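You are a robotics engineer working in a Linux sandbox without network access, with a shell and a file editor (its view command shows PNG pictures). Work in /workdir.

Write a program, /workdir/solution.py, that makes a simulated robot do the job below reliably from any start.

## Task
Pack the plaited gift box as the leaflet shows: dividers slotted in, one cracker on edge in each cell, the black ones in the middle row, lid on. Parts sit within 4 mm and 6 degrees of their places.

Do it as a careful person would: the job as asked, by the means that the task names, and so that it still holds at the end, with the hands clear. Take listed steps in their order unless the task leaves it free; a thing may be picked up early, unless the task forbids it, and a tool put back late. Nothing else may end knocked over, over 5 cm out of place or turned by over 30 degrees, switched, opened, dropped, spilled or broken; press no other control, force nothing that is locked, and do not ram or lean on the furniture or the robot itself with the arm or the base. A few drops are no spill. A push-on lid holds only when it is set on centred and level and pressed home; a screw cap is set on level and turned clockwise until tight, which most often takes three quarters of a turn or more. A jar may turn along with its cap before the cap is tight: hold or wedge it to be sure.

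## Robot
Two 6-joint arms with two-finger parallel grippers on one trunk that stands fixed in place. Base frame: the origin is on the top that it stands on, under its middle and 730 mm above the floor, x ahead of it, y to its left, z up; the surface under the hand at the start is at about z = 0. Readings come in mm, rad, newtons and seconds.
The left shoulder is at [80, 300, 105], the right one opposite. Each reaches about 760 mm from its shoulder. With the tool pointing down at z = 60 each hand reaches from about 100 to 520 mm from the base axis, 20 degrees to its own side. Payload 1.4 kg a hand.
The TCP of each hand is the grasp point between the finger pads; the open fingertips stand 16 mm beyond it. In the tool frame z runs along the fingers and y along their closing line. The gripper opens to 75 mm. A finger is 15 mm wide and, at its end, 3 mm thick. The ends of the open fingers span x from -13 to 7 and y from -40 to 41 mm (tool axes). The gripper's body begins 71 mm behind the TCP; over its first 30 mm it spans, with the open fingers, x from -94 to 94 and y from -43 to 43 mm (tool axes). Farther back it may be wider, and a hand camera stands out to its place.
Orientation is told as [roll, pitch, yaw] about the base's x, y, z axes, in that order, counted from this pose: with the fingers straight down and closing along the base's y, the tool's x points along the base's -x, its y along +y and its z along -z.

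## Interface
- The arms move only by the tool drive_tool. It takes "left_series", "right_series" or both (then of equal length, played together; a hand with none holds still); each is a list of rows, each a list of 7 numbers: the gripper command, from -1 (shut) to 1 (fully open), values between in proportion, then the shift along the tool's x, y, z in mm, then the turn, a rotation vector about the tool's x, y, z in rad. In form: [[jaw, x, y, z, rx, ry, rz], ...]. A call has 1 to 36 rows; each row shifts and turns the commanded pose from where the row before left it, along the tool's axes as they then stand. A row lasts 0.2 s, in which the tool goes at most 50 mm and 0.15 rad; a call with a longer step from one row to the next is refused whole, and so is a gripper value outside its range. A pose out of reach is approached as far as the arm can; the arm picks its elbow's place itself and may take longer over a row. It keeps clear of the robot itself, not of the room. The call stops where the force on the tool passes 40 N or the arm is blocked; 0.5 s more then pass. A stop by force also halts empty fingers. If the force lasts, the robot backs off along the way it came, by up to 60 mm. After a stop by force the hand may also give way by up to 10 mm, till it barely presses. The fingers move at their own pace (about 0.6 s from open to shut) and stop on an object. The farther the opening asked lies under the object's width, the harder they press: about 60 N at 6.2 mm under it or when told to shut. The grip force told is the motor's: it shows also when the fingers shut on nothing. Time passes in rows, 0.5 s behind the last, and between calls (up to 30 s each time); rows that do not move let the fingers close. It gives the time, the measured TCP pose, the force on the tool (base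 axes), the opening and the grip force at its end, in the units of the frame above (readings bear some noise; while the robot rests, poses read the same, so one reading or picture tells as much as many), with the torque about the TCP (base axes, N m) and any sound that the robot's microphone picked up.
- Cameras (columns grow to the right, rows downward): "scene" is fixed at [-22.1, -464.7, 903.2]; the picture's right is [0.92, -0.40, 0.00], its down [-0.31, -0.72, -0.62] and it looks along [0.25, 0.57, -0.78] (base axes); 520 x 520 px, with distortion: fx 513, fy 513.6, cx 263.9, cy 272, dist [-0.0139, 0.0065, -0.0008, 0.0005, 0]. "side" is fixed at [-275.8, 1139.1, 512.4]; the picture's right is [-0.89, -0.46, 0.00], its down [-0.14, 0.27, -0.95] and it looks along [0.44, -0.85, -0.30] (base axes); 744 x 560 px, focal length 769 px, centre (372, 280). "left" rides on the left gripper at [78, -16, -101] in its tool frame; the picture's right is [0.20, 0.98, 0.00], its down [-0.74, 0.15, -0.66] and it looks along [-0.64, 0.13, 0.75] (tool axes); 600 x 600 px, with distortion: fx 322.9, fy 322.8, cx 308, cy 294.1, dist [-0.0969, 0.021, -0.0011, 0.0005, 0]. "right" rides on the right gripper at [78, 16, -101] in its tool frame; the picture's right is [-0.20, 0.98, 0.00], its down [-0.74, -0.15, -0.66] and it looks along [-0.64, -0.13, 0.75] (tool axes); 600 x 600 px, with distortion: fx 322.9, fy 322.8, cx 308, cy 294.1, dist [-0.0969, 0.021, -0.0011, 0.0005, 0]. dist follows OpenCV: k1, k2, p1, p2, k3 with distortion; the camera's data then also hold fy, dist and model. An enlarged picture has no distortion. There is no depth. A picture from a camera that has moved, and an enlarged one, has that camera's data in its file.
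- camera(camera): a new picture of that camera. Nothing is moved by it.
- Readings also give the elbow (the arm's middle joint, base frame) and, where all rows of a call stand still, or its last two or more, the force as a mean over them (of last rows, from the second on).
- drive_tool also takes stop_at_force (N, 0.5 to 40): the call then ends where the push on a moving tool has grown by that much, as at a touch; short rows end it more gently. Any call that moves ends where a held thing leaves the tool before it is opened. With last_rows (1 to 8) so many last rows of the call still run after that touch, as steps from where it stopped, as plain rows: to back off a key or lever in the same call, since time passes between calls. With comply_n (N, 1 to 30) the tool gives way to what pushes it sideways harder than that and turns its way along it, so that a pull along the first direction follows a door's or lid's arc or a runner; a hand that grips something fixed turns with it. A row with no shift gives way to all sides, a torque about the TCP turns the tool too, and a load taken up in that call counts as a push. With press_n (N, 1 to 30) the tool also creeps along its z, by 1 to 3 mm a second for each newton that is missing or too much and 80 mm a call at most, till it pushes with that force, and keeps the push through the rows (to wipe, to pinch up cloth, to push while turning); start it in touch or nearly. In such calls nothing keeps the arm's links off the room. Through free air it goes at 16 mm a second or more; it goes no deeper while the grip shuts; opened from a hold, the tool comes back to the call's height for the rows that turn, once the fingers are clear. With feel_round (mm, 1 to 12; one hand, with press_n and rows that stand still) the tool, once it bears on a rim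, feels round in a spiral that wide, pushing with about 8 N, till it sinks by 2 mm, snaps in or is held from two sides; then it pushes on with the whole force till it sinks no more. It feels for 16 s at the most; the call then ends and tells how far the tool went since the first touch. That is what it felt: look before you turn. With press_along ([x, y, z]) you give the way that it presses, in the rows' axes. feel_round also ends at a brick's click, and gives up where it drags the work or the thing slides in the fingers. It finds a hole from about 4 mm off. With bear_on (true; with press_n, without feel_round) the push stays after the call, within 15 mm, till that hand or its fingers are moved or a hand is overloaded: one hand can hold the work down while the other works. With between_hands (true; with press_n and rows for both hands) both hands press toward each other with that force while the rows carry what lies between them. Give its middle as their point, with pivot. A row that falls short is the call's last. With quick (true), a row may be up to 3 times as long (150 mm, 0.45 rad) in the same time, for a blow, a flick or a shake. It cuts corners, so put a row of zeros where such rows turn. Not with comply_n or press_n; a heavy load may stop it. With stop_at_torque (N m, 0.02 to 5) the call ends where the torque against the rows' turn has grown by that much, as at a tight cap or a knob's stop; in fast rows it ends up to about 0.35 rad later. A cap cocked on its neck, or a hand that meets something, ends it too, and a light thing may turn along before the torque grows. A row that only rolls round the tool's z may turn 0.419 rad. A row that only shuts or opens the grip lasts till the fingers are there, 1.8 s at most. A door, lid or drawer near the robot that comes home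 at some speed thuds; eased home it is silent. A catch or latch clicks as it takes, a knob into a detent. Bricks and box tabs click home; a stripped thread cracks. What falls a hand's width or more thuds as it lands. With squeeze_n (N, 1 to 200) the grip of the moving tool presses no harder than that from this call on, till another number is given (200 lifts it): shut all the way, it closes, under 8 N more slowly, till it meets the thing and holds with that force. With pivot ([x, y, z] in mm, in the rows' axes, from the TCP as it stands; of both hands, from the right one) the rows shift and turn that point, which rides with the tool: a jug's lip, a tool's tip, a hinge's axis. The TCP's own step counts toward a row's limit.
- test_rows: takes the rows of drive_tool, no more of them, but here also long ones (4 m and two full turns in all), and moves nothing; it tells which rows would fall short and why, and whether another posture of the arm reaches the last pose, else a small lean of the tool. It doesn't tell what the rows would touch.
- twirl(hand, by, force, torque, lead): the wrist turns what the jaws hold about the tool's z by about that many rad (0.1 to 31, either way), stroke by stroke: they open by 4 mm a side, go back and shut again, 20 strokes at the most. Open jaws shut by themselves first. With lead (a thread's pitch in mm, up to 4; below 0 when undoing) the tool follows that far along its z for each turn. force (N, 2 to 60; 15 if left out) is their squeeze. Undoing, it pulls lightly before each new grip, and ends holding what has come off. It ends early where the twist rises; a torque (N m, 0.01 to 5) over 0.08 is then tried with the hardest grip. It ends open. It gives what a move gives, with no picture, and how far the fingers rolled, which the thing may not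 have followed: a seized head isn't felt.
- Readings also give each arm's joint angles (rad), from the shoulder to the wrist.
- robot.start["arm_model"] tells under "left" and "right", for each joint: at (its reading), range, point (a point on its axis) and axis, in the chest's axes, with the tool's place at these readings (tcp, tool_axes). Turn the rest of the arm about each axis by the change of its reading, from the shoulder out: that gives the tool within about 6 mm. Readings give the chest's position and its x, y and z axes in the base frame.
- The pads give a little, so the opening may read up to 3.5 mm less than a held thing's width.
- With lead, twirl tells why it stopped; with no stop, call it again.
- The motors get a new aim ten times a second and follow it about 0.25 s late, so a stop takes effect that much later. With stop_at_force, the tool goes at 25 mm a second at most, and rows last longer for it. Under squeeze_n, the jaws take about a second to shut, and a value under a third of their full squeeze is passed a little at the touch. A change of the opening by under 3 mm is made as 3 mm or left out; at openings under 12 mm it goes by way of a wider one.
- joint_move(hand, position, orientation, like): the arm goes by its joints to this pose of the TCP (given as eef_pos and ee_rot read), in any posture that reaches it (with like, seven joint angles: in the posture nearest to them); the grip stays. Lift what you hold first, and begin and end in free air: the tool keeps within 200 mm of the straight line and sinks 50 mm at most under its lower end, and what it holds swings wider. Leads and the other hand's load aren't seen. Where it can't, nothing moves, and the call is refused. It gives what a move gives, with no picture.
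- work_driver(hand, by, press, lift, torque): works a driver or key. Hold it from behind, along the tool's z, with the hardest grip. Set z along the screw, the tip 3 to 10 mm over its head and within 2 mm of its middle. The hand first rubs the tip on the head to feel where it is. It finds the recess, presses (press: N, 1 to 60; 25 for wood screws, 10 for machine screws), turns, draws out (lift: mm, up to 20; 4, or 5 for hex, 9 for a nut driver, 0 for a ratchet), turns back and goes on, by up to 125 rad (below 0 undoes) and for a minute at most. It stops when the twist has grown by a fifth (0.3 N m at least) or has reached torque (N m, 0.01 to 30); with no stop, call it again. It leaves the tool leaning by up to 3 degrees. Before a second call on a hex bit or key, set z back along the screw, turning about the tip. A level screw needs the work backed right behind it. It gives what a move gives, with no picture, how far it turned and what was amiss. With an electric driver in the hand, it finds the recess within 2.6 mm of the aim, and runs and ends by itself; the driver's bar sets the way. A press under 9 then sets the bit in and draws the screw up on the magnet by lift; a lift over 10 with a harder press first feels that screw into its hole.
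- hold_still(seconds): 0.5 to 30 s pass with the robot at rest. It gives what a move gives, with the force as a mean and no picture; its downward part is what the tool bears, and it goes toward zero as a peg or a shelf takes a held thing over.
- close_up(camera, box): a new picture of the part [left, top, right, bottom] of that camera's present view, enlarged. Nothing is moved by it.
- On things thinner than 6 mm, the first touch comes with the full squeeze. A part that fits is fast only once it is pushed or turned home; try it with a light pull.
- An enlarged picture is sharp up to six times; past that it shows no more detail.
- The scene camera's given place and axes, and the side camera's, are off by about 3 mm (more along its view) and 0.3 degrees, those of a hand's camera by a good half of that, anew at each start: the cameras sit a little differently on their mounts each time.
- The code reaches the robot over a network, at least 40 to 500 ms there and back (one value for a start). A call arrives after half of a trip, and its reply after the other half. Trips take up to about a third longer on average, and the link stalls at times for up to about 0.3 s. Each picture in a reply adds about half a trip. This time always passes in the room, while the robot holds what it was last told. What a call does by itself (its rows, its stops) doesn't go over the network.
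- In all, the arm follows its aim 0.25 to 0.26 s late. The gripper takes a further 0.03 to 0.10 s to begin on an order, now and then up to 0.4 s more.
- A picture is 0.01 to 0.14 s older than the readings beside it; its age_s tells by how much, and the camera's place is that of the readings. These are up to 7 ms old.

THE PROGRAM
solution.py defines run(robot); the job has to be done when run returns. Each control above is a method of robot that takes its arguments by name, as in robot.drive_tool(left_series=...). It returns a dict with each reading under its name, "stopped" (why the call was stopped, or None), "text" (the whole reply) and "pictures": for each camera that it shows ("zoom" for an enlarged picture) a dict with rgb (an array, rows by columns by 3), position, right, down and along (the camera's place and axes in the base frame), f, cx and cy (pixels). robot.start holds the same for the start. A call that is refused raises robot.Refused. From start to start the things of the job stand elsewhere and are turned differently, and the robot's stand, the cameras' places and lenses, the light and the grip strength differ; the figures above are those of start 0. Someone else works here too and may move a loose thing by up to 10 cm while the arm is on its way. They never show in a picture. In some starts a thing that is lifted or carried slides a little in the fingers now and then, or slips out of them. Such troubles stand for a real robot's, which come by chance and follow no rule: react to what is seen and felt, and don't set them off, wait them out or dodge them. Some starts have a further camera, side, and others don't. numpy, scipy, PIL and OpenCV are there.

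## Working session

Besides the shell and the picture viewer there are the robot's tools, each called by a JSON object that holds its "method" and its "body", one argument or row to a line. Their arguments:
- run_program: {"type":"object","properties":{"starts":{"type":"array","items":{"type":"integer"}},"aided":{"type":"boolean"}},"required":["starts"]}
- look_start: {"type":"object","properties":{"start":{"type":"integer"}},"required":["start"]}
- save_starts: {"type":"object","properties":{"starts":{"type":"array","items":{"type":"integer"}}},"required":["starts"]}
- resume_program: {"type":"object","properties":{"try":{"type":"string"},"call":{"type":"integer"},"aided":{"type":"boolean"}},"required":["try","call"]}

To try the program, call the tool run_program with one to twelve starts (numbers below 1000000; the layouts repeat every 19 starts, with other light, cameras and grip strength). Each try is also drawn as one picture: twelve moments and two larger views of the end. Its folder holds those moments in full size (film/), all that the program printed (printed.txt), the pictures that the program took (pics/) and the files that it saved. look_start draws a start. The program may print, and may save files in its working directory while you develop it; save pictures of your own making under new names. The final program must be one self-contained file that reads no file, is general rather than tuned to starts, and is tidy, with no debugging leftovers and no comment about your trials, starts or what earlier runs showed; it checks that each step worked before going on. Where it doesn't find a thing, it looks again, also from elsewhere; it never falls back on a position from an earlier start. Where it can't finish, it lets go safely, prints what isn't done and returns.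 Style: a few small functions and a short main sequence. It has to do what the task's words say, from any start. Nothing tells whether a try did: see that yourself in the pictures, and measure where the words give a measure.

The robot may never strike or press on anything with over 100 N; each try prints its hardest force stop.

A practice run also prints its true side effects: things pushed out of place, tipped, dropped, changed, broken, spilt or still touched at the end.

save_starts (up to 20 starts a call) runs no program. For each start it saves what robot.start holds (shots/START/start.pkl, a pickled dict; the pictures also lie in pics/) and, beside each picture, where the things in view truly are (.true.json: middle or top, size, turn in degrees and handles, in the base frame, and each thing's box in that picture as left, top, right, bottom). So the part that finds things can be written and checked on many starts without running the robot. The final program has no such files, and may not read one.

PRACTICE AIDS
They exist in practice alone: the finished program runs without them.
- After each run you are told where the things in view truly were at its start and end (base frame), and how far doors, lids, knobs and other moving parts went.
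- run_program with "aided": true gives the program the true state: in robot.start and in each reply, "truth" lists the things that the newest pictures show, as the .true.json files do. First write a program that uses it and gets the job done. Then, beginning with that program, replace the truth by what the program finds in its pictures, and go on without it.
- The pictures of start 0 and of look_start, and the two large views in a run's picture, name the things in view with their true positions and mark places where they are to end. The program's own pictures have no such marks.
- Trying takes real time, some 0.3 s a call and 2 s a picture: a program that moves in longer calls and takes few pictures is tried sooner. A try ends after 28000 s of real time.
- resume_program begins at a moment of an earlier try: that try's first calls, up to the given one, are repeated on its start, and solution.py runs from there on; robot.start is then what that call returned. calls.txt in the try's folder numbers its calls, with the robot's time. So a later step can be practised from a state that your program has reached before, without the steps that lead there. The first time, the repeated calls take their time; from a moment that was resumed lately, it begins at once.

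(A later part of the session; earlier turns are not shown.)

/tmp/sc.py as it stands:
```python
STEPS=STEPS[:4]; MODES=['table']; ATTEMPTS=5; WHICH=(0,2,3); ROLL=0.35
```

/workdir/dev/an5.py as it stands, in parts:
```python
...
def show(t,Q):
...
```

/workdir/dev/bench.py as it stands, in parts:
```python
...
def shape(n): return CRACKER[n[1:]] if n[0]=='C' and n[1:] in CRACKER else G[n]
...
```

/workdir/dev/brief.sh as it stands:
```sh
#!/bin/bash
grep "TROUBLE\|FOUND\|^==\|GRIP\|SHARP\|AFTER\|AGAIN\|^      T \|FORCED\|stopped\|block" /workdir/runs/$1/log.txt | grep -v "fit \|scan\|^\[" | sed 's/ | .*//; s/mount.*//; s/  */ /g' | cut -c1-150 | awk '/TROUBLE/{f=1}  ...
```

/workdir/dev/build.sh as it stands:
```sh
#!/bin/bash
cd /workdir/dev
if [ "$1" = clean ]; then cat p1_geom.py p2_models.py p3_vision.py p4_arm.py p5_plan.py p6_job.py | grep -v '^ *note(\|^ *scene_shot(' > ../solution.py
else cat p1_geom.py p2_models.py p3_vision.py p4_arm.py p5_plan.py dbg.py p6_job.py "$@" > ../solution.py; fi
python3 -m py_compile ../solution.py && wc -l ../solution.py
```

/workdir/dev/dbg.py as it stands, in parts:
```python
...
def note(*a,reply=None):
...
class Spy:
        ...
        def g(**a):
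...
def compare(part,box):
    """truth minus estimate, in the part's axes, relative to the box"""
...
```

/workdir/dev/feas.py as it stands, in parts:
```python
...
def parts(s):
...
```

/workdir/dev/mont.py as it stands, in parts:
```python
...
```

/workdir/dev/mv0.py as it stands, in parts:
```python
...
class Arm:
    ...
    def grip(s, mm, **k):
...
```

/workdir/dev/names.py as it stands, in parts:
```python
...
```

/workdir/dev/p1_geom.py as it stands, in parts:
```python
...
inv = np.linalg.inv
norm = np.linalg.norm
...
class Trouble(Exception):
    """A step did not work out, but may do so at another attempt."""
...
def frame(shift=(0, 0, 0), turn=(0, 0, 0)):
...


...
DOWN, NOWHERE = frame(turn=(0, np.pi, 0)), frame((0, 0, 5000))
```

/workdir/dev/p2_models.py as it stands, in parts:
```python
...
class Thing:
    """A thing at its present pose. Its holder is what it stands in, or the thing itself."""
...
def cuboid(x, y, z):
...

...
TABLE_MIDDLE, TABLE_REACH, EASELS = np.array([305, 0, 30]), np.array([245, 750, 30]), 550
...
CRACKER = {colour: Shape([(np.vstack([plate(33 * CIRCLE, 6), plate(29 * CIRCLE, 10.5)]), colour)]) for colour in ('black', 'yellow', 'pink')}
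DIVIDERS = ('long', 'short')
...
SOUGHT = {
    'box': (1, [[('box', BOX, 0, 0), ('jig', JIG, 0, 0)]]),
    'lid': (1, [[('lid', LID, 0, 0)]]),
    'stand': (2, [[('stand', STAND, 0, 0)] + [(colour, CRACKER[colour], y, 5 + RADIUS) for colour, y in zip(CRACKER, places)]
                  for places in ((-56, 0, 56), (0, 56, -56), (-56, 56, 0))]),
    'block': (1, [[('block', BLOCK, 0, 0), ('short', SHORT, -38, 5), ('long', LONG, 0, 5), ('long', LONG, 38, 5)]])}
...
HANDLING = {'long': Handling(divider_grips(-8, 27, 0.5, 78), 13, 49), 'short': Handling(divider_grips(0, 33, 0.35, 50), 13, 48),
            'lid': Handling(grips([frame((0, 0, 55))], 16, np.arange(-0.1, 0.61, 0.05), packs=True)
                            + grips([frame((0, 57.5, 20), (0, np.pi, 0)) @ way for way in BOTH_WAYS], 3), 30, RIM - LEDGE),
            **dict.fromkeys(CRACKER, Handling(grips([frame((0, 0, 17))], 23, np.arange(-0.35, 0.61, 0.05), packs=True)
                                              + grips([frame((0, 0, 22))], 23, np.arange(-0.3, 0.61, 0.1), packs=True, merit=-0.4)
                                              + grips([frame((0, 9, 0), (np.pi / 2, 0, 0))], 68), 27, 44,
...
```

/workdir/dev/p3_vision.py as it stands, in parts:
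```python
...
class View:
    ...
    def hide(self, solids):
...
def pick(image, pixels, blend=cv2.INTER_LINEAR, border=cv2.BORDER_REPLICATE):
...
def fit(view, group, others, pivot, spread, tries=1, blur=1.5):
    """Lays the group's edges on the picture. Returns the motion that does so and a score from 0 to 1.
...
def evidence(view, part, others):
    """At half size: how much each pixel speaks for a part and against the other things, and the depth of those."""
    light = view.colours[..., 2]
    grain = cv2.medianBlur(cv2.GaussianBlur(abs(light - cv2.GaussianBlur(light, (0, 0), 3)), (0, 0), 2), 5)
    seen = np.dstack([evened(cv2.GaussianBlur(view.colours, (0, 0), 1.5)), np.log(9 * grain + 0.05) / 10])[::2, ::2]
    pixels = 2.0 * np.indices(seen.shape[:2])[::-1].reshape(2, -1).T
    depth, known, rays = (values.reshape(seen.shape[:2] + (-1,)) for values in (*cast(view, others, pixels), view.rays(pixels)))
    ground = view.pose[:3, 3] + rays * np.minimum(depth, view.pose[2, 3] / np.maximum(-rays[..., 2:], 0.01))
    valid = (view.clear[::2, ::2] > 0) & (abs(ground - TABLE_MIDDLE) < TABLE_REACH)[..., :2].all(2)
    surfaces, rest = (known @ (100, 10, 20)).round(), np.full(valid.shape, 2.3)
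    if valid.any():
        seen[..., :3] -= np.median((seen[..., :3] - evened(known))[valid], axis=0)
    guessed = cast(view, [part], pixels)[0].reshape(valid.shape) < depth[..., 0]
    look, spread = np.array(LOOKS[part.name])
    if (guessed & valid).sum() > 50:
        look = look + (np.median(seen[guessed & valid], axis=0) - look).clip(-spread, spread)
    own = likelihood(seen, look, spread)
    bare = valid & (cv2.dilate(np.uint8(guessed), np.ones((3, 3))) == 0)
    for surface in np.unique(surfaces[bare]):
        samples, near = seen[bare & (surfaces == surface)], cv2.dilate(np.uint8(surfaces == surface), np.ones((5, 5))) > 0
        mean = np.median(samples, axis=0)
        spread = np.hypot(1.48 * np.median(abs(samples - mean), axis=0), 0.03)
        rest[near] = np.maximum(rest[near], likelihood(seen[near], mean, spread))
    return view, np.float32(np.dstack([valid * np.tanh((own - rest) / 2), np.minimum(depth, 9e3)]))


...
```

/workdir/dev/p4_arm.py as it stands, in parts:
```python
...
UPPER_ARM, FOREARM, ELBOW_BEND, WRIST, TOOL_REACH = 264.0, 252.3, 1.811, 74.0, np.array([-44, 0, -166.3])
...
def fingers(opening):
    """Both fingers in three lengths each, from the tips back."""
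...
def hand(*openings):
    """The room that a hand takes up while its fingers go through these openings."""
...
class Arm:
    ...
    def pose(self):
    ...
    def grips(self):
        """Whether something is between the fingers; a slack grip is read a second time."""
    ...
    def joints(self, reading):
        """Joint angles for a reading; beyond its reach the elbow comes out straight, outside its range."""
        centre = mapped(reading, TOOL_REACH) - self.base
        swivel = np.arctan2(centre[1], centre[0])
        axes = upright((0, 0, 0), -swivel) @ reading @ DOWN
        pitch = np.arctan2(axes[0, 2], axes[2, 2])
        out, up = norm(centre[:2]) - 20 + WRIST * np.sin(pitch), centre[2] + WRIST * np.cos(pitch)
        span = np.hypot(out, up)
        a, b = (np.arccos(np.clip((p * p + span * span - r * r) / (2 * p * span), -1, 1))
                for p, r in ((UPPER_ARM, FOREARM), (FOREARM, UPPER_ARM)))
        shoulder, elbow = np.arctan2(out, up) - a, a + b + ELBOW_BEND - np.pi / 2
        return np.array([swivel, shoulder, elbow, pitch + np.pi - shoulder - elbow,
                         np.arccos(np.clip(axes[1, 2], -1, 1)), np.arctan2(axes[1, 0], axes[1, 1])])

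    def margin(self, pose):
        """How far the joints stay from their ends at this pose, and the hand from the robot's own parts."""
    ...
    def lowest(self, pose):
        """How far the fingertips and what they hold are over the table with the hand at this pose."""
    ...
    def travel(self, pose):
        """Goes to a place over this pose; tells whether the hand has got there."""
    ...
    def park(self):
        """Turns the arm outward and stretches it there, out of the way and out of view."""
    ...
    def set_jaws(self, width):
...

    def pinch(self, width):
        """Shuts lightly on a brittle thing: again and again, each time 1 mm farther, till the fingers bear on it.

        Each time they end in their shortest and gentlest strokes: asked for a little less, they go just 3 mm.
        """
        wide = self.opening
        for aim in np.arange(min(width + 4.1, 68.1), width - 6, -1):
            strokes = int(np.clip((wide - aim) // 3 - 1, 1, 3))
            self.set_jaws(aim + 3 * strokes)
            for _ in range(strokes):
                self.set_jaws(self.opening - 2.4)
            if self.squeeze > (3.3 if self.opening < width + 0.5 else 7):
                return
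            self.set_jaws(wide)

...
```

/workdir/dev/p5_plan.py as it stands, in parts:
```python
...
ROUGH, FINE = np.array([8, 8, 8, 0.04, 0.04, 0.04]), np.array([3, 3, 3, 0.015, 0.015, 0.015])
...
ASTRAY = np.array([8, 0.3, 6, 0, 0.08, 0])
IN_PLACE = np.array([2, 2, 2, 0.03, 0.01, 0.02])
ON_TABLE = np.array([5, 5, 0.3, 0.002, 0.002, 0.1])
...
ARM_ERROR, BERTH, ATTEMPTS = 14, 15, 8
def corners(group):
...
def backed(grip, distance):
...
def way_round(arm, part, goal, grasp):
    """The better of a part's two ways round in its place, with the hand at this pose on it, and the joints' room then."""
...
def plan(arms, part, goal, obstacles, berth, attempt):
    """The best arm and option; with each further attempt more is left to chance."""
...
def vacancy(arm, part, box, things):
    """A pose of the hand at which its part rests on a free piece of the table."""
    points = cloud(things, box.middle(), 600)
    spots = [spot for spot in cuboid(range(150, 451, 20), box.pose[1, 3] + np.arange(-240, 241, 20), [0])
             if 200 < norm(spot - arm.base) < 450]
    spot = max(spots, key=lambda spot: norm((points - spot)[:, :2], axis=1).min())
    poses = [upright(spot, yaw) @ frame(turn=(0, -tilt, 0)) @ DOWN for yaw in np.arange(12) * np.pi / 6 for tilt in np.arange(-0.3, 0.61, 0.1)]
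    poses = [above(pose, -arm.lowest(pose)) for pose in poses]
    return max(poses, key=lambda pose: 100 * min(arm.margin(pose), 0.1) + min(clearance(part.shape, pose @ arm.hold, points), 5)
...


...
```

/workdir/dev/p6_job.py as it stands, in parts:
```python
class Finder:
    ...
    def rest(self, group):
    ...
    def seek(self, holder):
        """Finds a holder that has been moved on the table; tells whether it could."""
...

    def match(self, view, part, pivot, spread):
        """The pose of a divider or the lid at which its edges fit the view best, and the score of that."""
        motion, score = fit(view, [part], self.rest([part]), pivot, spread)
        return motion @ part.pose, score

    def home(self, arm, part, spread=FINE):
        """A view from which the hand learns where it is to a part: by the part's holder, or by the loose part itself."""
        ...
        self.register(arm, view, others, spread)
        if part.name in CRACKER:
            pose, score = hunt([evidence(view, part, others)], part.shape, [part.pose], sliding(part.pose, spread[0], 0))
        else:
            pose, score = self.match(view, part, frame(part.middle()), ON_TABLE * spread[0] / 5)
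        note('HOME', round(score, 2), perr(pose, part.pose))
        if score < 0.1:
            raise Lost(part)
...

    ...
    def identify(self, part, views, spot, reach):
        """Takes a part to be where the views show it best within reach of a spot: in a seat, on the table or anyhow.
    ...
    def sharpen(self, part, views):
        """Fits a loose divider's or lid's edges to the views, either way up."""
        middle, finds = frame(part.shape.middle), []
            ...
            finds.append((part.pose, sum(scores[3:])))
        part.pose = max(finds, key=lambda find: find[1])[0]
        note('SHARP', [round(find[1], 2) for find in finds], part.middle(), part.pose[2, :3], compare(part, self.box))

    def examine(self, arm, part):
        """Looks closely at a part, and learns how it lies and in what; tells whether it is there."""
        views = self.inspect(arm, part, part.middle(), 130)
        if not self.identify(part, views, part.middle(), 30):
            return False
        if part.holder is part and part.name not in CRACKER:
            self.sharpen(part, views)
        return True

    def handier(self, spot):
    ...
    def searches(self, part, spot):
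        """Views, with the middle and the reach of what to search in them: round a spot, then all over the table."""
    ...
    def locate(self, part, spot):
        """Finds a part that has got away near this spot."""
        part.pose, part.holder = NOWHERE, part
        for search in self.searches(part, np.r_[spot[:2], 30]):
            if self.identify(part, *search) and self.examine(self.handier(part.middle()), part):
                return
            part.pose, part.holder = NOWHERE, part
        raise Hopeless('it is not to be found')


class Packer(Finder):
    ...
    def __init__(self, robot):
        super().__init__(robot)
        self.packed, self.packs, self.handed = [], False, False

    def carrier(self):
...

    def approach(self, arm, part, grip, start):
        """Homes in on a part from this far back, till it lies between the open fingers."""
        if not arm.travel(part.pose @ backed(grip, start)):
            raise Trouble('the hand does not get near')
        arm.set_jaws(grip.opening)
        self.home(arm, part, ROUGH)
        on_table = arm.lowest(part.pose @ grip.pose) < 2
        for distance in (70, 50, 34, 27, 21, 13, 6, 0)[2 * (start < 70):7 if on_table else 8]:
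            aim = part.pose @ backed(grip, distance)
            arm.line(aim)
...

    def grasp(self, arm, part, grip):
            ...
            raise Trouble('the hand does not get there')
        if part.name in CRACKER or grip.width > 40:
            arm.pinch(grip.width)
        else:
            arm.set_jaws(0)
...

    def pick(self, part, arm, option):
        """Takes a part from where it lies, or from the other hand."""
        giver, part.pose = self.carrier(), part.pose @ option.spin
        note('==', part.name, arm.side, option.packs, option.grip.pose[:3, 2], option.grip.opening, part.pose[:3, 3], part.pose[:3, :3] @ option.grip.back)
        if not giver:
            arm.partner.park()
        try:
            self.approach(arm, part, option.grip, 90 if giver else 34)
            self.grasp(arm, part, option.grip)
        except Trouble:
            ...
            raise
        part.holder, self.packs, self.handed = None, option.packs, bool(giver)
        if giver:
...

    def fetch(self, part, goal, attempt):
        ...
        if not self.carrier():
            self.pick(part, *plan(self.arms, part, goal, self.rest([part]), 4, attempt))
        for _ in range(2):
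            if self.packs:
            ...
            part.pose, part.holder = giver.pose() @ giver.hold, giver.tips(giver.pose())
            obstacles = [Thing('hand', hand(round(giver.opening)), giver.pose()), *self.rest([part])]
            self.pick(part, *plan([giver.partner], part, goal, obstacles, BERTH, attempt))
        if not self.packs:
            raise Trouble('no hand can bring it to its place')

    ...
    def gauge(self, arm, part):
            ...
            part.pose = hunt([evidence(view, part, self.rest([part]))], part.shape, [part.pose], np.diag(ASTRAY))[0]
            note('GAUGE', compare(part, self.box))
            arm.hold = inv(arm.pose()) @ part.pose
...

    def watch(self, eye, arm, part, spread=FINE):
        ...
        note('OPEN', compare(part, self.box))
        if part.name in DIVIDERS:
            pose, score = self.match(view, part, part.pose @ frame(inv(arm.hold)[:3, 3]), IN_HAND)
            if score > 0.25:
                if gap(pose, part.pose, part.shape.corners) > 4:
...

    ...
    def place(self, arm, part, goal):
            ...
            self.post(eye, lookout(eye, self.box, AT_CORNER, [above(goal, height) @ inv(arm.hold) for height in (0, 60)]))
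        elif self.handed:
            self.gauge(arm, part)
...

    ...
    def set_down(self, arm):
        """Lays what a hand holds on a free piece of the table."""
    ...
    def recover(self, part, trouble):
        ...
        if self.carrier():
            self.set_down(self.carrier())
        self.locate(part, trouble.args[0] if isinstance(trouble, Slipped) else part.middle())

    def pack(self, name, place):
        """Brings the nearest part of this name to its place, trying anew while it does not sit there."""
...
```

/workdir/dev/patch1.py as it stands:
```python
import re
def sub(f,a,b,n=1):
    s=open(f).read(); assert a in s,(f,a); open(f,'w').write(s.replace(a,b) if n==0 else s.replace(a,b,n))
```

```bash
cd /workdir/dev; mkdir -p old3; cp p?_*.py old3/; cat > /tmp/p.py <<'E'
from patch1 import sub
# reach
sub('p4_arm.py','"""Joint angles for a reading; beyond its reach the elbow comes out straight, outside its range."""','"""Joint angles for a reading; the farther it lies beyond the arm\'s reach, the farther the elbow is outside its range."""')
sub('p4_arm.py',"a + b + ELBOW_BEND - np.pi / 2\n","a + b + ELBOW_BEND - np.pi / 2 - max(span - UPPER_ARM - FOREARM, 0) / 100\n")
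# pinch
sub('p4_arm.py','''    def pinch(self, width):
        """Shuts lightly on a brittle thing: again and again, each time 1 mm farther, till the fingers bear on it.

        Each time they end in their shortest and gentlest strokes: asked for a little less, they go just 3 mm.
        """
        wide = self.opening
        for aim in np.arange(min(width + 4.1, 68.1), width - 6, -1):
            strokes = int(np.clip((wide - aim) // 3 - 1, 1, 3))
            self.set_jaws(aim + 3 * strokes)
            for _ in range(strokes):
                self.set_jaws(self.opening - 2.4)
''','''    def ease_to(self, width):
        """Shuts to this width, ending in the fingers' shortest and gentlest strokes: asked for a little less, they go just 3 mm."""
        strokes = int(np.clip((self.opening - width) // 3 - 1, 1, 3))
        self.set_jaws(width + 3 * strokes)
        for _ in range(strokes):
            self.set_jaws(self.opening - 2.4)

    def pinch(self, width):
        """Shuts lightly on a brittle thing: again and again, each time 1 mm farther, till the fingers bear on it."""
        wide = self.opening
        for aim in np.arange(min(width + 4.1, 68.1), width - 6, -1):
            self.ease_to(aim)
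''')
sub('p6_job.py','''        if part.name in CRACKER or grip.width > 40:
            arm.pinch(grip.width)
        else:''','''        if part.name in CRACKER:
            arm.pinch(grip.width)
        elif grip.width > 40:
            arm.ease_to(grip.width - 2)
        else:''')
# vacancy
sub('p5_plan.py','''    spots = [spot for spot in cuboid(range(150, 451, 20), box.pose[1, 3] + np.arange(-240, 241, 20), [0])
             if 200 < norm(spot - arm.base) < 450]
    spot = max(spots, key=lambda spot: norm((points - spot)[:, :2], axis=1).min())
''','''    spot = max(cuboid(range(170, 451, 20), box.pose[1, 3] + np.arange(-240, 241, 20), [0]),
               key=lambda spot: norm((points - spot)[:, :2], axis=1).min() - 2 * max(abs(norm(spot - arm.base) - 325), 125))
''')
# base plates
sub('p3_vision.py','''    valid = (view.clear[::2, ::2] > 0) & (abs(ground - TABLE_MIDDLE) < TABLE_REACH)[..., :2].all(2)
''','''    on_table, on_robot = (abs(ground - TABLE_MIDDLE) < TABLE_REACH)[..., :2].all(2), (abs(abs(ground[..., :2]) - (0, 300)) < 120).all(2)
    valid = (view.clear[::2, ::2] > 0) & on_table & ~on_robot
''')
# phantoms
sub('p6_job.py','''        """Fits a loose divider's or lid's edges to the views, either way up."""''','''        """Fits a loose divider's or lid's edges to the views, either way up; tells whether they show."""''')
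sub('p6_job.py','''        part.pose = max(finds, key=lambda find: find[1])[0]
        note('SHARP', [round(find[1], 2) for find in finds], part.middle(), part.pose[2, :3], compare(part, self.box))
''','''        part.pose, score = max(finds, key=lambda find: find[1])
        note('SHARP', [round(float(find[1]), 2) for find in finds], part.middle(), part.pose[2, :3], compare(part, self.box))
        return score > 0.5
''')
sub('p6_job.py','''        if not self.identify(part, views, part.middle(), 30):
            return False
        if part.holder is part and part.name not in CRACKER:
            self.sharpen(part, views)
        return True
''','''        return self.identify(part, views, part.middle(), 30) and (part.holder is not part or part.name in CRACKER or self.sharpen(part, views))
''')
sub('p6_job.py','''        """Finds a part that has got away near this spot."""
        part.pose, part.holder = NOWHERE, part
        for search in self.searches(part, np.r_[spot[:2], 30]):
            if self.identify(part, *search) and self.examine(self.handier(part.middle()), part):
                return
            part.pose, part.holder = NOWHERE, part
        raise''','''        """Finds a part that has got away near this spot, passing over what only looks like it."""
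        part.pose, part.holder = NOWHERE, part
        for views, middle, reach in self.searches(part, np.r_[spot[:2], 30]):
            for _ in range(3):
                seen, guess = self.identify(part, views, middle, reach), part.corners()
                if seen and self.examine(self.handier(part.middle()), part):
                    return
                part.pose, part.holder = NOWHERE, part
                for view in views:
                    view.hide([guess])
        raise''')
# hover
sub('p6_job.py','''    def approach(self, arm, part, grip, start):
        """Homes in on a part from this far back, till it lies between the open fingers."""
        if not arm.travel(part.pose @ backed(grip, start)):
            raise Trouble('the hand does not get near')
        arm.set_jaws(grip.opening)
        self.home(arm, part, ROUGH)
        on_table = arm.lowest(part.pose @ grip.pose) < 2
        for distance in (70, 50, 34, 27, 21, 13, 6, 0)[2 * (start < 70):7 if on_table else 8]:
''','''    def hover(self, part, goal, attempt):
        """Brings the best free hand near a part, and chooses its grip anew if it then turns out to lack the reach."""
        giver, arms = self.carrier(), [arm for arm in self.arms if arm.hold is None]
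        obstacles = self.rest([part]) + ([Thing('hand', hand(round(giver.opening)), giver.pose())] if giver else [])
        for _ in range(2):
            arm, option = plan(arms, part, goal, obstacles, BERTH if giver else 4, attempt)
            arms, part.pose = [arm], part.pose @ option.spin
            note('==', part.name, arm.side, option.packs, option.grip.pose[:3, 2], option.grip.opening, part.pose[:3, 3], part.pose[:3, :3] @ option.grip.back)
            if not giver:
                arm.partner.park()
            if not arm.travel(part.pose @ backed(option.grip, 90 if giver else 34)):
                raise Trouble('the hand does not get near')
            arm.set_jaws(option.grip.opening)
            self.home(arm, part, ROUGH)
            if giver or min(arm.margin(part.pose @ backed(option.grip, back)) for back in (0, 34)) > 0.03:
                break
        return arm, option

    def approach(self, arm, part, grip):
        """Homes in on a part till it lies between the open fingers."""
        on_table = arm.lowest(part.pose @ grip.pose) < 2
        for distance in (70, 50, 34, 27, 21, 13, 6, 0)[0 if self.carrier() else 2:7 if on_table else 8]:
''')
sub('p6_job.py','''    def pick(self, part, arm, option):
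        """Takes a part from where it lies, or from the other hand."""
        giver, part.pose = self.carrier(), part.pose @ option.spin
        note('==', part.name, arm.side, option.packs, option.grip.pose[:3, 2], option.grip.opening, part.pose[:3, 3], part.pose[:3, :3] @ option.grip.back)
        if not giver:
            arm.partner.park()
        try:
            self.approach(arm, part, option.grip, 90 if giver else 34)
''','''    def pick(self, part, goal, attempt):
        """Takes a part from where it lies, or from the other hand."""
        giver, (arm, option) = self.carrier(), self.hover(part, goal, attempt)
        try:
            self.approach(arm, part, option.grip)
''')
sub('p6_job.py',"part.holder, self.packs, self.handed = None, option.packs, bool(giver)","part.holder, self.packs, self.was_loose = None, option.packs, part.holder.name not in SOUGHT")
sub('p6_job.py',"self.packed, self.packs, self.handed = [], False, False","self.packed, self.packs, self.was_loose = [], False, False")
sub('p6_job.py',"elif self.handed:","elif self.was_loose:")
sub('p6_job.py',"            self.pick(part, *plan(self.arms, part, goal, self.rest([part]), 4, attempt))\n","            self.pick(part, goal, attempt)\n")
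sub('p6_job.py','''            obstacles = [Thing('hand', hand(round(giver.opening)), giver.pose()), *self.rest([part])]
            self.pick(part, *plan([giver.partner], part, goal, obstacles, BERTH, attempt))
''','''            self.pick(part, goal, attempt)
''')
# gauge
sub('p6_job.py','''    def match(self, view, part, pivot, spread):''','''    def match(self, view, part, pivot, spread, tries=1):''')
sub('p6_job.py','''fit(view, [part], self.rest([part]), pivot, spread)
        return motion''','''fit(view, [part], self.rest([part]), pivot, spread, tries)
        return motion''')
sub('p6_job.py','''            note('GAUGE', compare''','''            if part.name in DIVIDERS:
                part.pose = self.match(view, part, part.pose @ frame(part.shape.middle), LENGTHWISE, tries=8)[0]
            note('GAUGE', compare''')
sub('p5_plan.py',"IN_PLACE =","LENGTHWISE = np.array([15, 1, 2, 0.005, 0.02, 0.005])\nIN_PLACE =")
# stale holder
sub('p6_job.py','''            self.set_down(self.carrier())
        self.locate(''','''            self.set_down(self.carrier())
        elif part.holder and part.holder.name in ('stand', 'block'):
            self.seek(part.holder)
        self.locate(''')
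E
PYTHONPATH=. python3 /tmp/p.py
echo "STEPS=STEPS[:4]; MODES=['way']; ATTEMPTS=5; WHICH=(0,1,2,3); ROLL=0.35" > /tmp/sc.py; ./build.sh x_drop.py /tmp/sc.py; python3 names.py u; cat > /tmp/a.py <<'E'
from feas import *
box,T=parts(6)
for a in arms:
    print(a.side,[round(way_round(a,T[0],box.pose@STEPS[0][1],g.pose)[1],2) for g in HANDLING[T[0].name].grips[:40:8]],T[0].name)
    a.part=T[0]; a.hold=inv(HANDLING[T[0].name].grips[3].pose); print(vacancy(a,T[0],box,T+[box])[:3,3])
E
PYTHONPATH=.:$PYTHONPATH python3 /tmp/a.py
```

```text
1560 ../solution.py
undefined set()
unknown attrs {'args'}
unused {None, '_ROBOT', 'truth', 'run', '__getattr__', '_', '_tm', '__str__'} {'dropped', 'quiet'}
left [np.float64(-1.78), np.float64(-2.43), np.float64(-2.07), np.float64(-1.59), np.float64(-1.94)] lid
[ 170.   -140.     75.28]
right [np.float64(0.27), np.float64(0.27), np.float64(0.3), np.float64(0.31), np.float64(0.25)] lid
[ 450.   -380.     75.35]
```

```bash
cd /workdir/dev; cat > /tmp/p.py <<'E'
from patch1 import sub
sub('p6_job.py','''                part.pose, part.holder = NOWHERE, part
                for view in views:
''','''                part.pose, part.holder = NOWHERE, part
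                if not seen:
                    break
                for view in views:
''')
E
PYTHONPATH=. python3 /tmp/p.py; ./build.sh x_drop.py /tmp/sc.py; python3 names.py
```

```text
1562 ../solution.py
undefined set()
unknown attrs {'args'}
```

{"method": "run_program", "body": {
  "starts": [209,210,211,213,215,216,222,225],
  "aided": true
}}

```text
start 209: the program ran to its end; ended at 1361 s after 655 calls; force stops 0; side effects: none; picture: runs/063_start209/film.png
truly, at the start (base frame, mm): plaited lid middle [433.0, -148.0, 36.0], turned -78.0 degrees; long cream divider middle [449.0, 294.0, 27.0], turned -95.0 degrees; long cream divider middle [487.0, 290.0, 27.0], turned -95.0 degrees; short brown divider middle [411.0, 297.0, 27.0], turned -95.0 degrees; black fried cracker middle [149.0, 237.0, 38.0], turned -73.0 degrees; yellow fried cracker middle [202.0, 254.0, 38.0], turned -73.0 degrees; pink fried cracker middle [255.0, 271.0, 38.0], turned -73.0 degrees; pink fried cracker middle [134.0, -159.0, 38.0], turned -60.0 degrees; black fried cracker middle [183.0, -131.0, 38.0], turned -60.0 degrees; yellow fried cracker middle [231.0, -102.0, 38.0], turned -60.0 degrees; slotted block middle [449.0, 294.0, 9.0], turned -95.0 degrees; orange crank wheel middle [308.0, 445.0, 23.0], turned -90.0 degrees; cooling stand middle [202.0, 254.0, 17.0], turned -73.0 degrees; clear lid middle [445.0, 490.0, 13.0], turned -90.0 degrees; plaited gift box middle [290.0, 70.0, 32.0], turned -90.0 degrees; cooling stand middle [183.0, -131.0, 17.0], turned -60.0 degrees
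truly, at the end (base frame, mm): plaited lid middle [433.0, -148.0, 36.0], turned -78.0 degrees; long cream divider middle [308.0, 72.0, 32.0], turned -90.0 degrees; long cream divider middle [461.0, 183.0, 2.0], turned -145.0 degrees; short brown divider middle [290.0, 72.0, 32.0], turned 180.0 degrees; black fried cracker middle [290.0, 113.0, 43.0], turned -90.0 degrees; yellow fried cracker middle [202.0, 254.0, 38.0], turned -73.0 degrees; pink fried cracker middle [255.0, 271.0, 38.0], turned -73.0 degrees; pink fried cracker middle [134.0, -159.0, 38.0], turned -60.0 degrees; black fried cracker middle [183.0, -131.0, 38.0], turned -60.0 degrees; yellow fried cracker middle [231.0, -102.0, 38.0], turned -60.0 degrees
long slip@416,221,142; long ok.
long slip@419,191,139; long the hand is held up; long the hand is held up; long the hand is held up; long the hand is held up; long FAILED the hand is held up
short slip@391,206,147; short ok.
black slip@290,105,150; black ok.

start 210: the program ran to its end; ended at 1122 s after 581 calls; force stops 0; side effects: none; picture: runs/063_start210/film.png
truly, at the start (base frame, mm): plaited lid middle [448.0, -90.0, 36.0], turned -80.0 degrees; long cream divider middle [439.0, 143.0, 27.0], turned -94.0 degrees; long cream divider middle [477.0, 141.0, 27.0], turned -94.0 degrees; short brown divider middle [401.0, 145.0, 27.0], turned -94.0 degrees; black fried cracker middle [176.0, 124.0, 38.0], turned -53.0 degrees; yellow fried cracker middle [221.0, 158.0, 38.0], turned -53.0 degrees; pink fried cracker middle [266.0, 191.0, 38.0], turned -53.0 degrees; pink fried cracker middle [190.0, -185.0, 38.0], turned -116.0 degrees; black fried cracker middle [240.0, -210.0, 38.0], turned -116.0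 degrees; yellow fried cracker middle [290.0, -235.0, 38.0], turned -116.0 degrees; orange crank wheel middle [308.0, 345.0, 23.0], turned -90.0 degrees; clear lid middle [445.0, 390.0, 13.0], turned -90.0 degrees; slotted block middle [439.0, 143.0, 9.0], turned -94.0 degrees; white gear middle [320.0, 440.0, 6.0], turned -90.0 degrees; cooling stand middle [240.0, -210.0, 17.0], turned -116.0 degrees; brass bush middle [235.0, 370.0, 5.0], turned -90.0 degrees
truly, at the end (base frame, mm): plaited lid middle [448.0, -90.0, 36.0], turned -80.0 degrees; long cream divider middle [308.0, -32.0, 32.0], turned -90.0 degrees; long cream divider middle [272.0, -31.0, 32.0], turned 90.0 degrees; short brown divider middle [290.0, -32.0, 32.0], turned 180.0 degrees; black fried cracker middle [290.0, 10.0, 43.0], turned -90.0 degrees; yellow fried cracker middle [221.0, 158.0, 38.0], turned -53.0 degrees; pink fried cracker middle [266.0, 191.0, 38.0], turned -53.0 degrees; pink fried cracker middle [190.0, -185.0, 38.0], turned -116.0 degrees; black fried cracker middle [240.0, -210.0, 38.0], turned -116.0 degrees; yellow fried cracker middle [290.0, -235.0, 38.0], turned -116.0 degrees
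long slip@311,-15,121; long ok.
long slip@416,75,141; long ok.
short slip@376,115,147; short ok.
black slip@292,10,156; black ok.

start 211: the program ran to its end; ended at 2021 s after 894 calls; force stops 0; side effects: none; picture: runs/063_start211/film.png
truly, at the start (base frame, mm): plaited lid middle [457.0, -212.0, 36.0], turned -92.0 degrees; long cream divider middle [461.0, 15.0, 27.0], turned -84.0 degrees; long cream divider middle [499.0, 19.0, 27.0], turned -84.0 degrees; short brown divider middle [423.0, 11.0, 27.0], turned -84.0 degrees; black fried cracker middle [239.0, 162.0, 38.0], turned -104.0 degrees; yellow fried cracker middle [293.0, 148.0, 38.0], turned -104.0 degrees; pink fried cracker middle [348.0, 135.0, 38.0], turned -104.0 degrees; pink fried cracker middle [225.0, -293.0, 38.0], turned -71.0 degrees; black fried cracker middle [278.0, -276.0, 38.0], turned -71.0 degrees; yellow fried cracker middle [332.0, -258.0, 38.0], turned -71.0 degrees; clear lid middle [445.0, 340.0, 13.0], turned -90.0 degrees; orange crank wheel middle [308.0, 295.0, 23.0], turned -90.0 degrees; white gear middle [320.0, 390.0, 6.0], turned -90.0 degrees; cooling stand middle [278.0, -276.0, 17.0], turned -71.0 degrees; brass bush middle [235.0, 320.0, 5.0], turned -90.0 degrees; cooling stand middle [293.0, 148.0, 17.0], turned -104.0 degrees
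truly, at the end (base frame, mm): plaited lid middle [457.0, -212.0, 36.0], turned -92.0 degrees; long cream divider middle [432.0, -8.0, 19.0], turned -86.0 degrees; long cream divider middle [463.0, 95.0, 2.0], turned -7.0 degrees; short brown divider middle [386.0, -4.0, 13.0], turned -86.0 degrees; black fried cracker middle [291.0, -37.0, 43.0], turned -90.0 degrees; yellow fried cracker middle [300.0, 147.0, 38.0], turned -104.0 degrees; pink fried cracker middle [355.0, 133.0, 39.0], turned -104.0 degrees; pink fried cracker middle [225.0, -293.0, 38.0], turned -71.0 degrees; black fried cracker middle [278.0, -276.0, 38.0], turned -71.0 degrees; yellow fried cracker middle [332.0, -258.0, 38.0], turned -71.0 degrees
long slip@369,-40,132; long the hand is held up; long the hand is held up; long the hand is held up; long no hand can get at it; long FAILED no hand can get at it
long the block is not where it was; long no hand can get at it; long the fingers is not where it was; long slip@435,67,137; long the hand does not get there; long FAILED the hand does not get there
short slip@362,-6,154; short the fingers shut on nothing; short the hand is held up; short the hand is held up; short the hand is held up; short FAILED the hand is held up
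black slip@268,111,176; black the fingers shut on nothing; black off [-5.6  1.  -0.6] box; black ok.

start 213: the program ran to its end; ended at 1188 s after 525 calls; force stops 0; side effects: none; picture: runs/063_start213/film.png
truly, at the start (base frame, mm): plaited lid middle [468.0, -190.0, 36.0], turned -91.0 degrees; long cream divider middle [449.0, 171.0, 27.0], turned -76.0 degrees; long cream divider middle [486.0, 180.0, 27.0], turned -76.0 degrees; short brown divider middle [412.0, 162.0, 27.0], turned -76.0 degrees; black fried cracker middle [146.0, 217.0, 38.0], turned -103.0 degrees; yellow fried cracker middle [201.0, 205.0, 38.0], turned -103.0 degrees; pink fried cracker middle [256.0, 192.0, 38.0], turned -103.0 degrees; pink fried cracker middle [249.0, -229.0, 38.0], turned -71.0 degrees; black fried cracker middle [302.0, -211.0, 38.0], turned -71.0 degrees; yellow fried cracker middle [355.0, -193.0, 38.0], turned -71.0 degrees; orange crank wheel middle [308.0, 395.0, 23.0], turned -90.0 degrees; cooling stand middle [302.0, -211.0, 17.0], turned -71.0 degrees; slotted block middle [449.0, 171.0, 9.0], turned -76.0 degrees; clear lid middle [445.0, 440.0, 13.0], turned -90.0 degrees; brass bush middle [235.0, 420.0, 5.0], turned -90.0 degrees; white gear middle [320.0, 490.0, 6.0], turned -90.0 degrees
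truly, at the end (base frame, mm): plaited lid middle [468.0, -190.0, 36.0], turned -91.0 degrees; long cream divider middle [308.0, 21.0, 32.0], turned -90.0 degrees; long cream divider middle [273.0, 22.0, 32.0], turned 90.0 degrees; short brown divider middle [385.0, 154.0, 13.0], turned -76.0 degrees; black fried cracker middle [290.0, 61.0, 44.0], turned -90.0 degrees; yellow fried cracker middle [201.0, 205.0, 39.0], turned -103.0 degrees; pink fried cracker middle [255.0, 193.0, 38.0], turned -103.0 degrees; pink fried cracker middle [249.0, -229.0, 38.0], turned -71.0 degrees; black fried cracker middle [302.0, -211.0, 38.0], turned -71.0 degrees; yellow fried cracker middle [355.0, -193.0, 38.0], turned -71.0 degrees
long slip@302,31,129; long ok.
long slip@411,105,141; long ok.
short slip@391,150,145; short no hand can get at it; short no hand can get at it; short no hand can get at it; short no hand can get at it; short FAILED no hand can get at it
black slip@271,73,154; black ok.

start 215: the program ran to its end; ended at 2069 s after 1060 calls; force stops 0; side effects: none; picture: runs/063_start215/film.png
truly, at the start (base frame, mm): plaited lid middle [431.0, -603.0, 36.0], turned -64.0 degrees; long cream divider middle [453.0, -160.0, 27.0], turned -121.0 degrees; long cream divider middle [486.0, -179.0, 27.0], turned -121.0 degrees; short brown divider middle [421.0, -140.0, 27.0], turned -121.0 degrees; black fried cracker middle [166.0, -141.0, 38.0], turned -97.0 degrees; yellow fried cracker middle [222.0, -148.0, 38.0], turned -97.0 degrees; pink fried cracker middle [277.0, -155.0, 38.0], turned -97.0 degrees; pink fried cracker middle [165.0, -576.0, 38.0], turned -121.0 degrees; black fried cracker middle [213.0, -605.0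, 38.0], turned -121.0 degrees; yellow fried cracker middle [261.0, -633.0, 38.0], turned -121.0 degrees; blue gear bridge middle [405.0, 311.0, 19.0], turned -90.0 degrees; spinner base middle [295.0, 311.0, 77.0], turned -90.0 degrees; green axle cap middle [480.0, 240.0, 9.0], turned -90.0 degrees; plaited gift box middle [290.0, -380.0, 32.0], turned -90.0 degrees; small yellow gear middle [485.0, 170.0, 12.0], turned -90.0 degrees; slotted block middle [453.0, -160.0, 9.0], turned -121.0 degrees
truly, at the end (base frame, mm): plaited lid middle [431.0, -603.0, 36.0], turned -64.0 degrees; long cream divider middle [309.0, -381.0, 32.0], turned -90.0 degrees; long cream divider middle [273.0, -381.0, 32.0], turned 90.0 degrees; short brown divider middle [291.0, -381.0, 32.0], turned -180.0 degrees; black fried cracker middle [291.0, -341.0, 43.0], turned -90.0 degrees; yellow fried cracker middle [222.0, -148.0, 38.0], turned -97.0 degrees; pink fried cracker middle [277.0, -155.0, 38.0], turned -97.0 degrees; pink fried cracker middle [165.0, -576.0, 38.0], turned -121.0 degrees; black fried cracker middle [213.0, -605.0, 38.0], turned -121.0 degrees; yellow fried cracker middle [261.0, -633.0, 38.0], turned -121.0 degrees
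long slip@423,-225,145; long ok.
long slip@356,-323,162; long ok.
short slip@309,-371,152; short no hand can bring it to its place; short no hand can bring it to its place; short ok.
black slip@180,-163,160; black off [-4.9  1.1 -0.4] black; black off [-3.2 -1.9 -2.1] black; black ok.

start 216: the program ran to its end; ended at 1615 s after 762 calls; force stops 0; side effects: none; picture: runs/063_start216/film.png
truly, at the start (base frame, mm): plaited lid middle [461.0, -299.0, 36.0], turned -87.0 degrees; long cream divider middle [441.0, 134.0, 27.0], turned -79.0 degrees; long cream divider middle [478.0, 141.0, 27.0], turned -79.0 degrees; short brown divider middle [404.0, 127.0, 27.0], turned -79.0 degrees; black fried cracker middle [182.0, 162.0, 38.0], turned -96.0 degrees; yellow fried cracker middle [237.0, 156.0, 38.0], turned -96.0 degrees; pink fried cracker middle [293.0, 150.0, 38.0], turned -96.0 degrees; pink fried cracker middle [233.0, -325.0, 38.0], turned -57.0 degrees; black fried cracker middle [280.0, -294.0, 38.0], turned -57.0 degrees; yellow fried cracker middle [327.0, -263.0, 38.0], turned -57.0 degrees; clear lid middle [445.0, 340.0, 13.0], turned -90.0 degrees; orange crank wheel middle [308.0, 295.0, 23.0], turned -90.0 degrees; cooling stand middle [280.0, -294.0, 17.0], turned -57.0 degrees; white gear middle [320.0, 390.0, 6.0], turned -90.0 degrees; brass bush middle [235.0, 320.0, 5.0], turned -90.0 degrees; slotted block middle [441.0, 134.0, 9.0], turned -79.0 degrees
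truly, at the end (base frame, mm): plaited lid middle [461.0, -299.0, 36.0], turned -87.0 degrees; long cream divider middle [308.0, -82.0, 32.0], turned 90.0 degrees; long cream divider middle [273.0, -82.0, 32.0], turned 90.0 degrees; short brown divider middle [346.0, 31.0, 13.0], turned -42.0 degrees; black fried cracker middle [291.0, -39.0, 43.0], turned 90.0 degrees; yellow fried cracker middle [237.0, 157.0, 39.0], turned -96.0 degrees; pink fried cracker middle [293.0, 151.0, 39.0], turned -96.0 degrees; pink fried cracker middle [233.0, -325.0, 38.0], turned -57.0 degrees; black fried cracker middle [280.0, -294.0, 38.0], turned -57.0 degrees; yellow fried cracker middle [327.0, -263.0, 38.0], turned -57.0 degrees
long slip@331,-45,142; long ok.
long slip@389,20,135; long ok.
short slip@336,15,147; short the fingers shut on nothing; short the fingers shut on nothing; short the hand does not get there; short the fingers shut on nothing; short FAILED the fingers shut on nothing
black slip@273,2,177; black off [-2.7  2.2 -0.3] box; black ok.

start 222: the program ran to its end; ended at 1942 s after 921 calls; force stops 0; side effects: none; picture: runs/063_start222/film.png
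truly, at the start (base frame, mm): plaited lid middle [453.0, -162.0, 36.0], turned -99.0 degrees; long cream divider middle [444.0, 61.0, 27.0], turned -94.0 degrees; long cream divider middle [482.0, 58.0, 27.0], turned -94.0 degrees; short brown divider middle [406.0, 64.0, 27.0], turned -94.0 degrees; black fried cracker middle [225.0, 144.0, 38.0], turned -95.0 degrees; yellow fried cracker middle [281.0, 139.0, 38.0], turned -95.0 degrees; pink fried cracker middle [337.0, 135.0, 38.0], turned -95.0 degrees; pink fried cracker middle [202.0, -291.0, 38.0], turned -121.0 degrees; black fried cracker middle [250.0, -320.0, 38.0], turned -121.0 degrees; yellow fried cracker middle [298.0, -349.0, 38.0], turned -121.0 degrees; clear lid middle [445.0, 340.0, 13.0], turned -90.0 degrees; orange crank wheel middle [308.0, 295.0, 23.0], turned -90.0 degrees; white gear middle [320.0, 390.0, 6.0], turned -90.0 degrees; cooling stand middle [250.0, -320.0, 17.0], turned -121.0 degrees; brass bush middle [235.0, 320.0, 5.0], turned -90.0 degrees; red rubber pad middle [245.0, 395.0, 5.0], turned -90.0 degrees
truly, at the end (base frame, mm): plaited lid middle [453.0, -162.0, 36.0], turned -99.0 degrees; long cream divider middle [308.0, -82.0, 32.0], turned -90.0 degrees; long cream divider middle [273.0, -81.0, 32.0], turned 90.0 degrees; short brown divider middle [363.0, 16.0, 16.0], turned -79.0 degrees; black fried cracker middle [290.0, -43.0, 44.0], turned -90.0 degrees; yellow fried cracker middle [281.0, 139.0, 39.0], turned -94.0 degrees; pink fried cracker middle [337.0, 135.0, 39.0], turned -94.0 degrees; pink fried cracker middle [202.0, -291.0, 38.0], turned -121.0 degrees; black fried cracker middle [250.0, -320.0, 38.0], turned -121.0 degrees; yellow fried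 cracker middle [298.0, -349.0, 38.0], turned -121.0 degrees
long slip@319,-69,119; long ok.
long slip@276,-67,131; long the long is not where it was; long ok.
short slip@360,-1,154; short the hand is held up; short the hand is held up; short the hand is held up; short the hand is held up; short FAILED the hand is held up
black slip@272,56,178; black it does not go in; black ok.

start 225: the program ran to its end; ended at 1593 s after 732 calls; force stops 0; side effects: none; picture: runs/063_start225/film.png
truly, at the start (base frame, mm): plaited lid middle [420.0, -230.0, 36.0], turned -90.0 degrees; long cream divider middle [385.0, 186.0, 27.0], turned -93.0 degrees; long cream divider middle [423.0, 184.0, 27.0], turned -93.0 degrees; short brown divider middle [347.0, 188.0, 27.0], turned -93.0 degrees; black fried cracker middle [172.0, 220.0, 38.0], turned -112.0 degrees; yellow fried cracker middle [224.0, 199.0, 38.0], turned -112.0 degrees; pink fried cracker middle [276.0, 178.0, 38.0], turned -112.0 degrees; pink fried cracker middle [206.0, -266.0, 38.0], turned -70.0 degrees; black fried cracker middle [258.0, -247.0, 38.0], turned -70.0 degrees; yellow fried cracker middle [311.0, -227.0, 38.0], turned -70.0 degrees; clear lid middle [395.0, 390.0, 13.0], turned -90.0 degrees; slotted block middle [385.0, 186.0, 9.0], turned -93.0 degrees; cooling stand middle [258.0, -247.0, 17.0], turned -70.0 degrees; orange crank wheel middle [258.0, 345.0, 23.0], turned -90.0 degrees; white gear middle [270.0, 440.0, 6.0], turned -90.0 degrees; cooling stand middle [224.0, 199.0, 17.0], turned -112.0 degrees
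truly, at the end (base frame, mm): plaited lid middle [420.0, -230.0, 36.0], turned -90.0 degrees; long cream divider middle [259.0, -31.0, 32.0], turned -90.0 degrees; long cream divider middle [224.0, -31.0, 32.0], turned 90.0 degrees; short brown divider middle [242.0, -30.0, 32.0], turned 180.0 degrees; black fried cracker middle [474.0, 129.0, 12.0], turned 2.0 degrees; yellow fried cracker middle [224.0, 199.0, 38.0], turned -112.0 degrees; pink fried cracker middle [276.0, 178.0, 39.0], turned -112.0 degrees; pink fried cracker middle [206.0, -266.0, 38.0], turned -70.0 degrees; black fried cracker middle [258.0, -247.0, 38.0], turned -70.0 degrees; yellow fried cracker middle [311.0, -227.0, 38.0], turned -70.0 degrees
long slip@261,-16,130; long the hand is held up; long the hand is held up; long the hand is held up; long the hand is held up; long FAILED the hand is held up
long slip@299,34,135; long the fingers is not where it was; long ok.
short slip@325,148,148; short ok.
black slip@230,102,160; black slip@355,78,238; black the hand is held up; black the hand is held up; black the hand is held up; black FAILED the hand is held up
```

```bash
cd /workdir; ls runs/063*/fail*.png; python3 dev/mont.py runs 5 300 $(cd runs; ls 063*/fail*.png); for s in 209 213 216 222 225; do echo $s; dev/brief.sh 063_start$s 200 | grep -B4 "TROUBLE.*\(held up\|no hand\|nothing\)" | grep -v "^ T\|^--" | head -4 | cut -c1-125; done
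```

```text
runs/063_start209/fail1.png
runs/063_start211/fail0.png
runs/063_start211/fail1.png
runs/063_start211/fail2.png
runs/063_start213/fail2.png
runs/063_start216/fail2.png
runs/063_start222/fail2.png
runs/063_start225/fail0.png
runs/063_start225/fail3.png
209
FOUND long h[73, 75, 77] in long at [172. 115.4 8. ] z-row [ 2. 96. -28.] true-est [-3. 2.2 0. ] y37 t113
SHARP [2.38, 2.11] [463.1 187.3 8.9] [ 0. 0.9 -0.4] true-est [-1.5 1.7 1.2] y37 t113
== long left False [ 0.3 -1. -0. ] 55.5 [450.8 203.6 17.2] [ 0.2 -0.3 0.9]
== long left False [ 0.3 -1. -0. ] 55.5 [452.1 202.7 17.3] [ 0.2 -0.3 0.9]
213
FOUND short h[87, 88, 89] in short at [ 95.5 128.4 8.3] z-row [ -1. -94. 33.] true-est [-4.9 -4.5 1.3] y14 t122
FOUND short h[91, 93, 95] in short at [ 95.3 132.5 12.1] z-row [ -0. -85. 53.] true-est [-0.8 -1.3 -0.5] y14 t122
SHARP [1.31, 1.55] [376. 149.1 12.3] [-0. 0.8 -0.5] true-est [-0.8 -0.2 -1.5] y14 t122
TROUBLE short no hand can get at it
216
FOUND short h[131, 133, 135] in short at [ 56.8 111.5 11.9] z-row [ -1. 87. -50.] true-est [ 0.9 0.9 -0.7] y-42 t58
SHARP [1.24, 1.43] [342.7 27.4 14.1] [-0. -0.9 0.5] true-est [-0.2 0.8 -0.8] y-42 t58
== short left False [-0. 1. -0.] 55.5 [355.4 41.2 2.5] [0.3 0.4 0.9]
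GRIP [-0.3 2.3 -3.2 -0.2 -0. 0.1] 
222
SHARP [0.71, 0.99] [369. 12.8 16.9] [-0.1 -0.9 0.4] true-est [ 0.3 0. -1.9] y11 t61
== short left False [-0.3 1. -0. ] 55.5 [388.5 15.7 7.1] [0.4 0.2 0.9]
TROUBLE short the hand is held up
FOUND short h[147, 149, 151] in short at [73.6 95.6 15.3] z-row [ 8. -86. -50.] true-est [-1.4 -0.5 -0.7] y11 t61
225
FOUND long h[12, 13, 14] in long at [273.2 -54.7 1.5] z-row [ 0. 100. 0.] 
FOUND long h[16, 18, 20] in long at [269.5 -21.7 11.5] z-row [ -5. 94. -35.] 
SHARP [0.69, 0.78] [511.1 -52.4 12.8] [-0. -0.9 0.3] 
== long right False [-0.3 1. -0. ] 64 [490.2 -53. 5.9] [-0.3 -0. 0.9]
```

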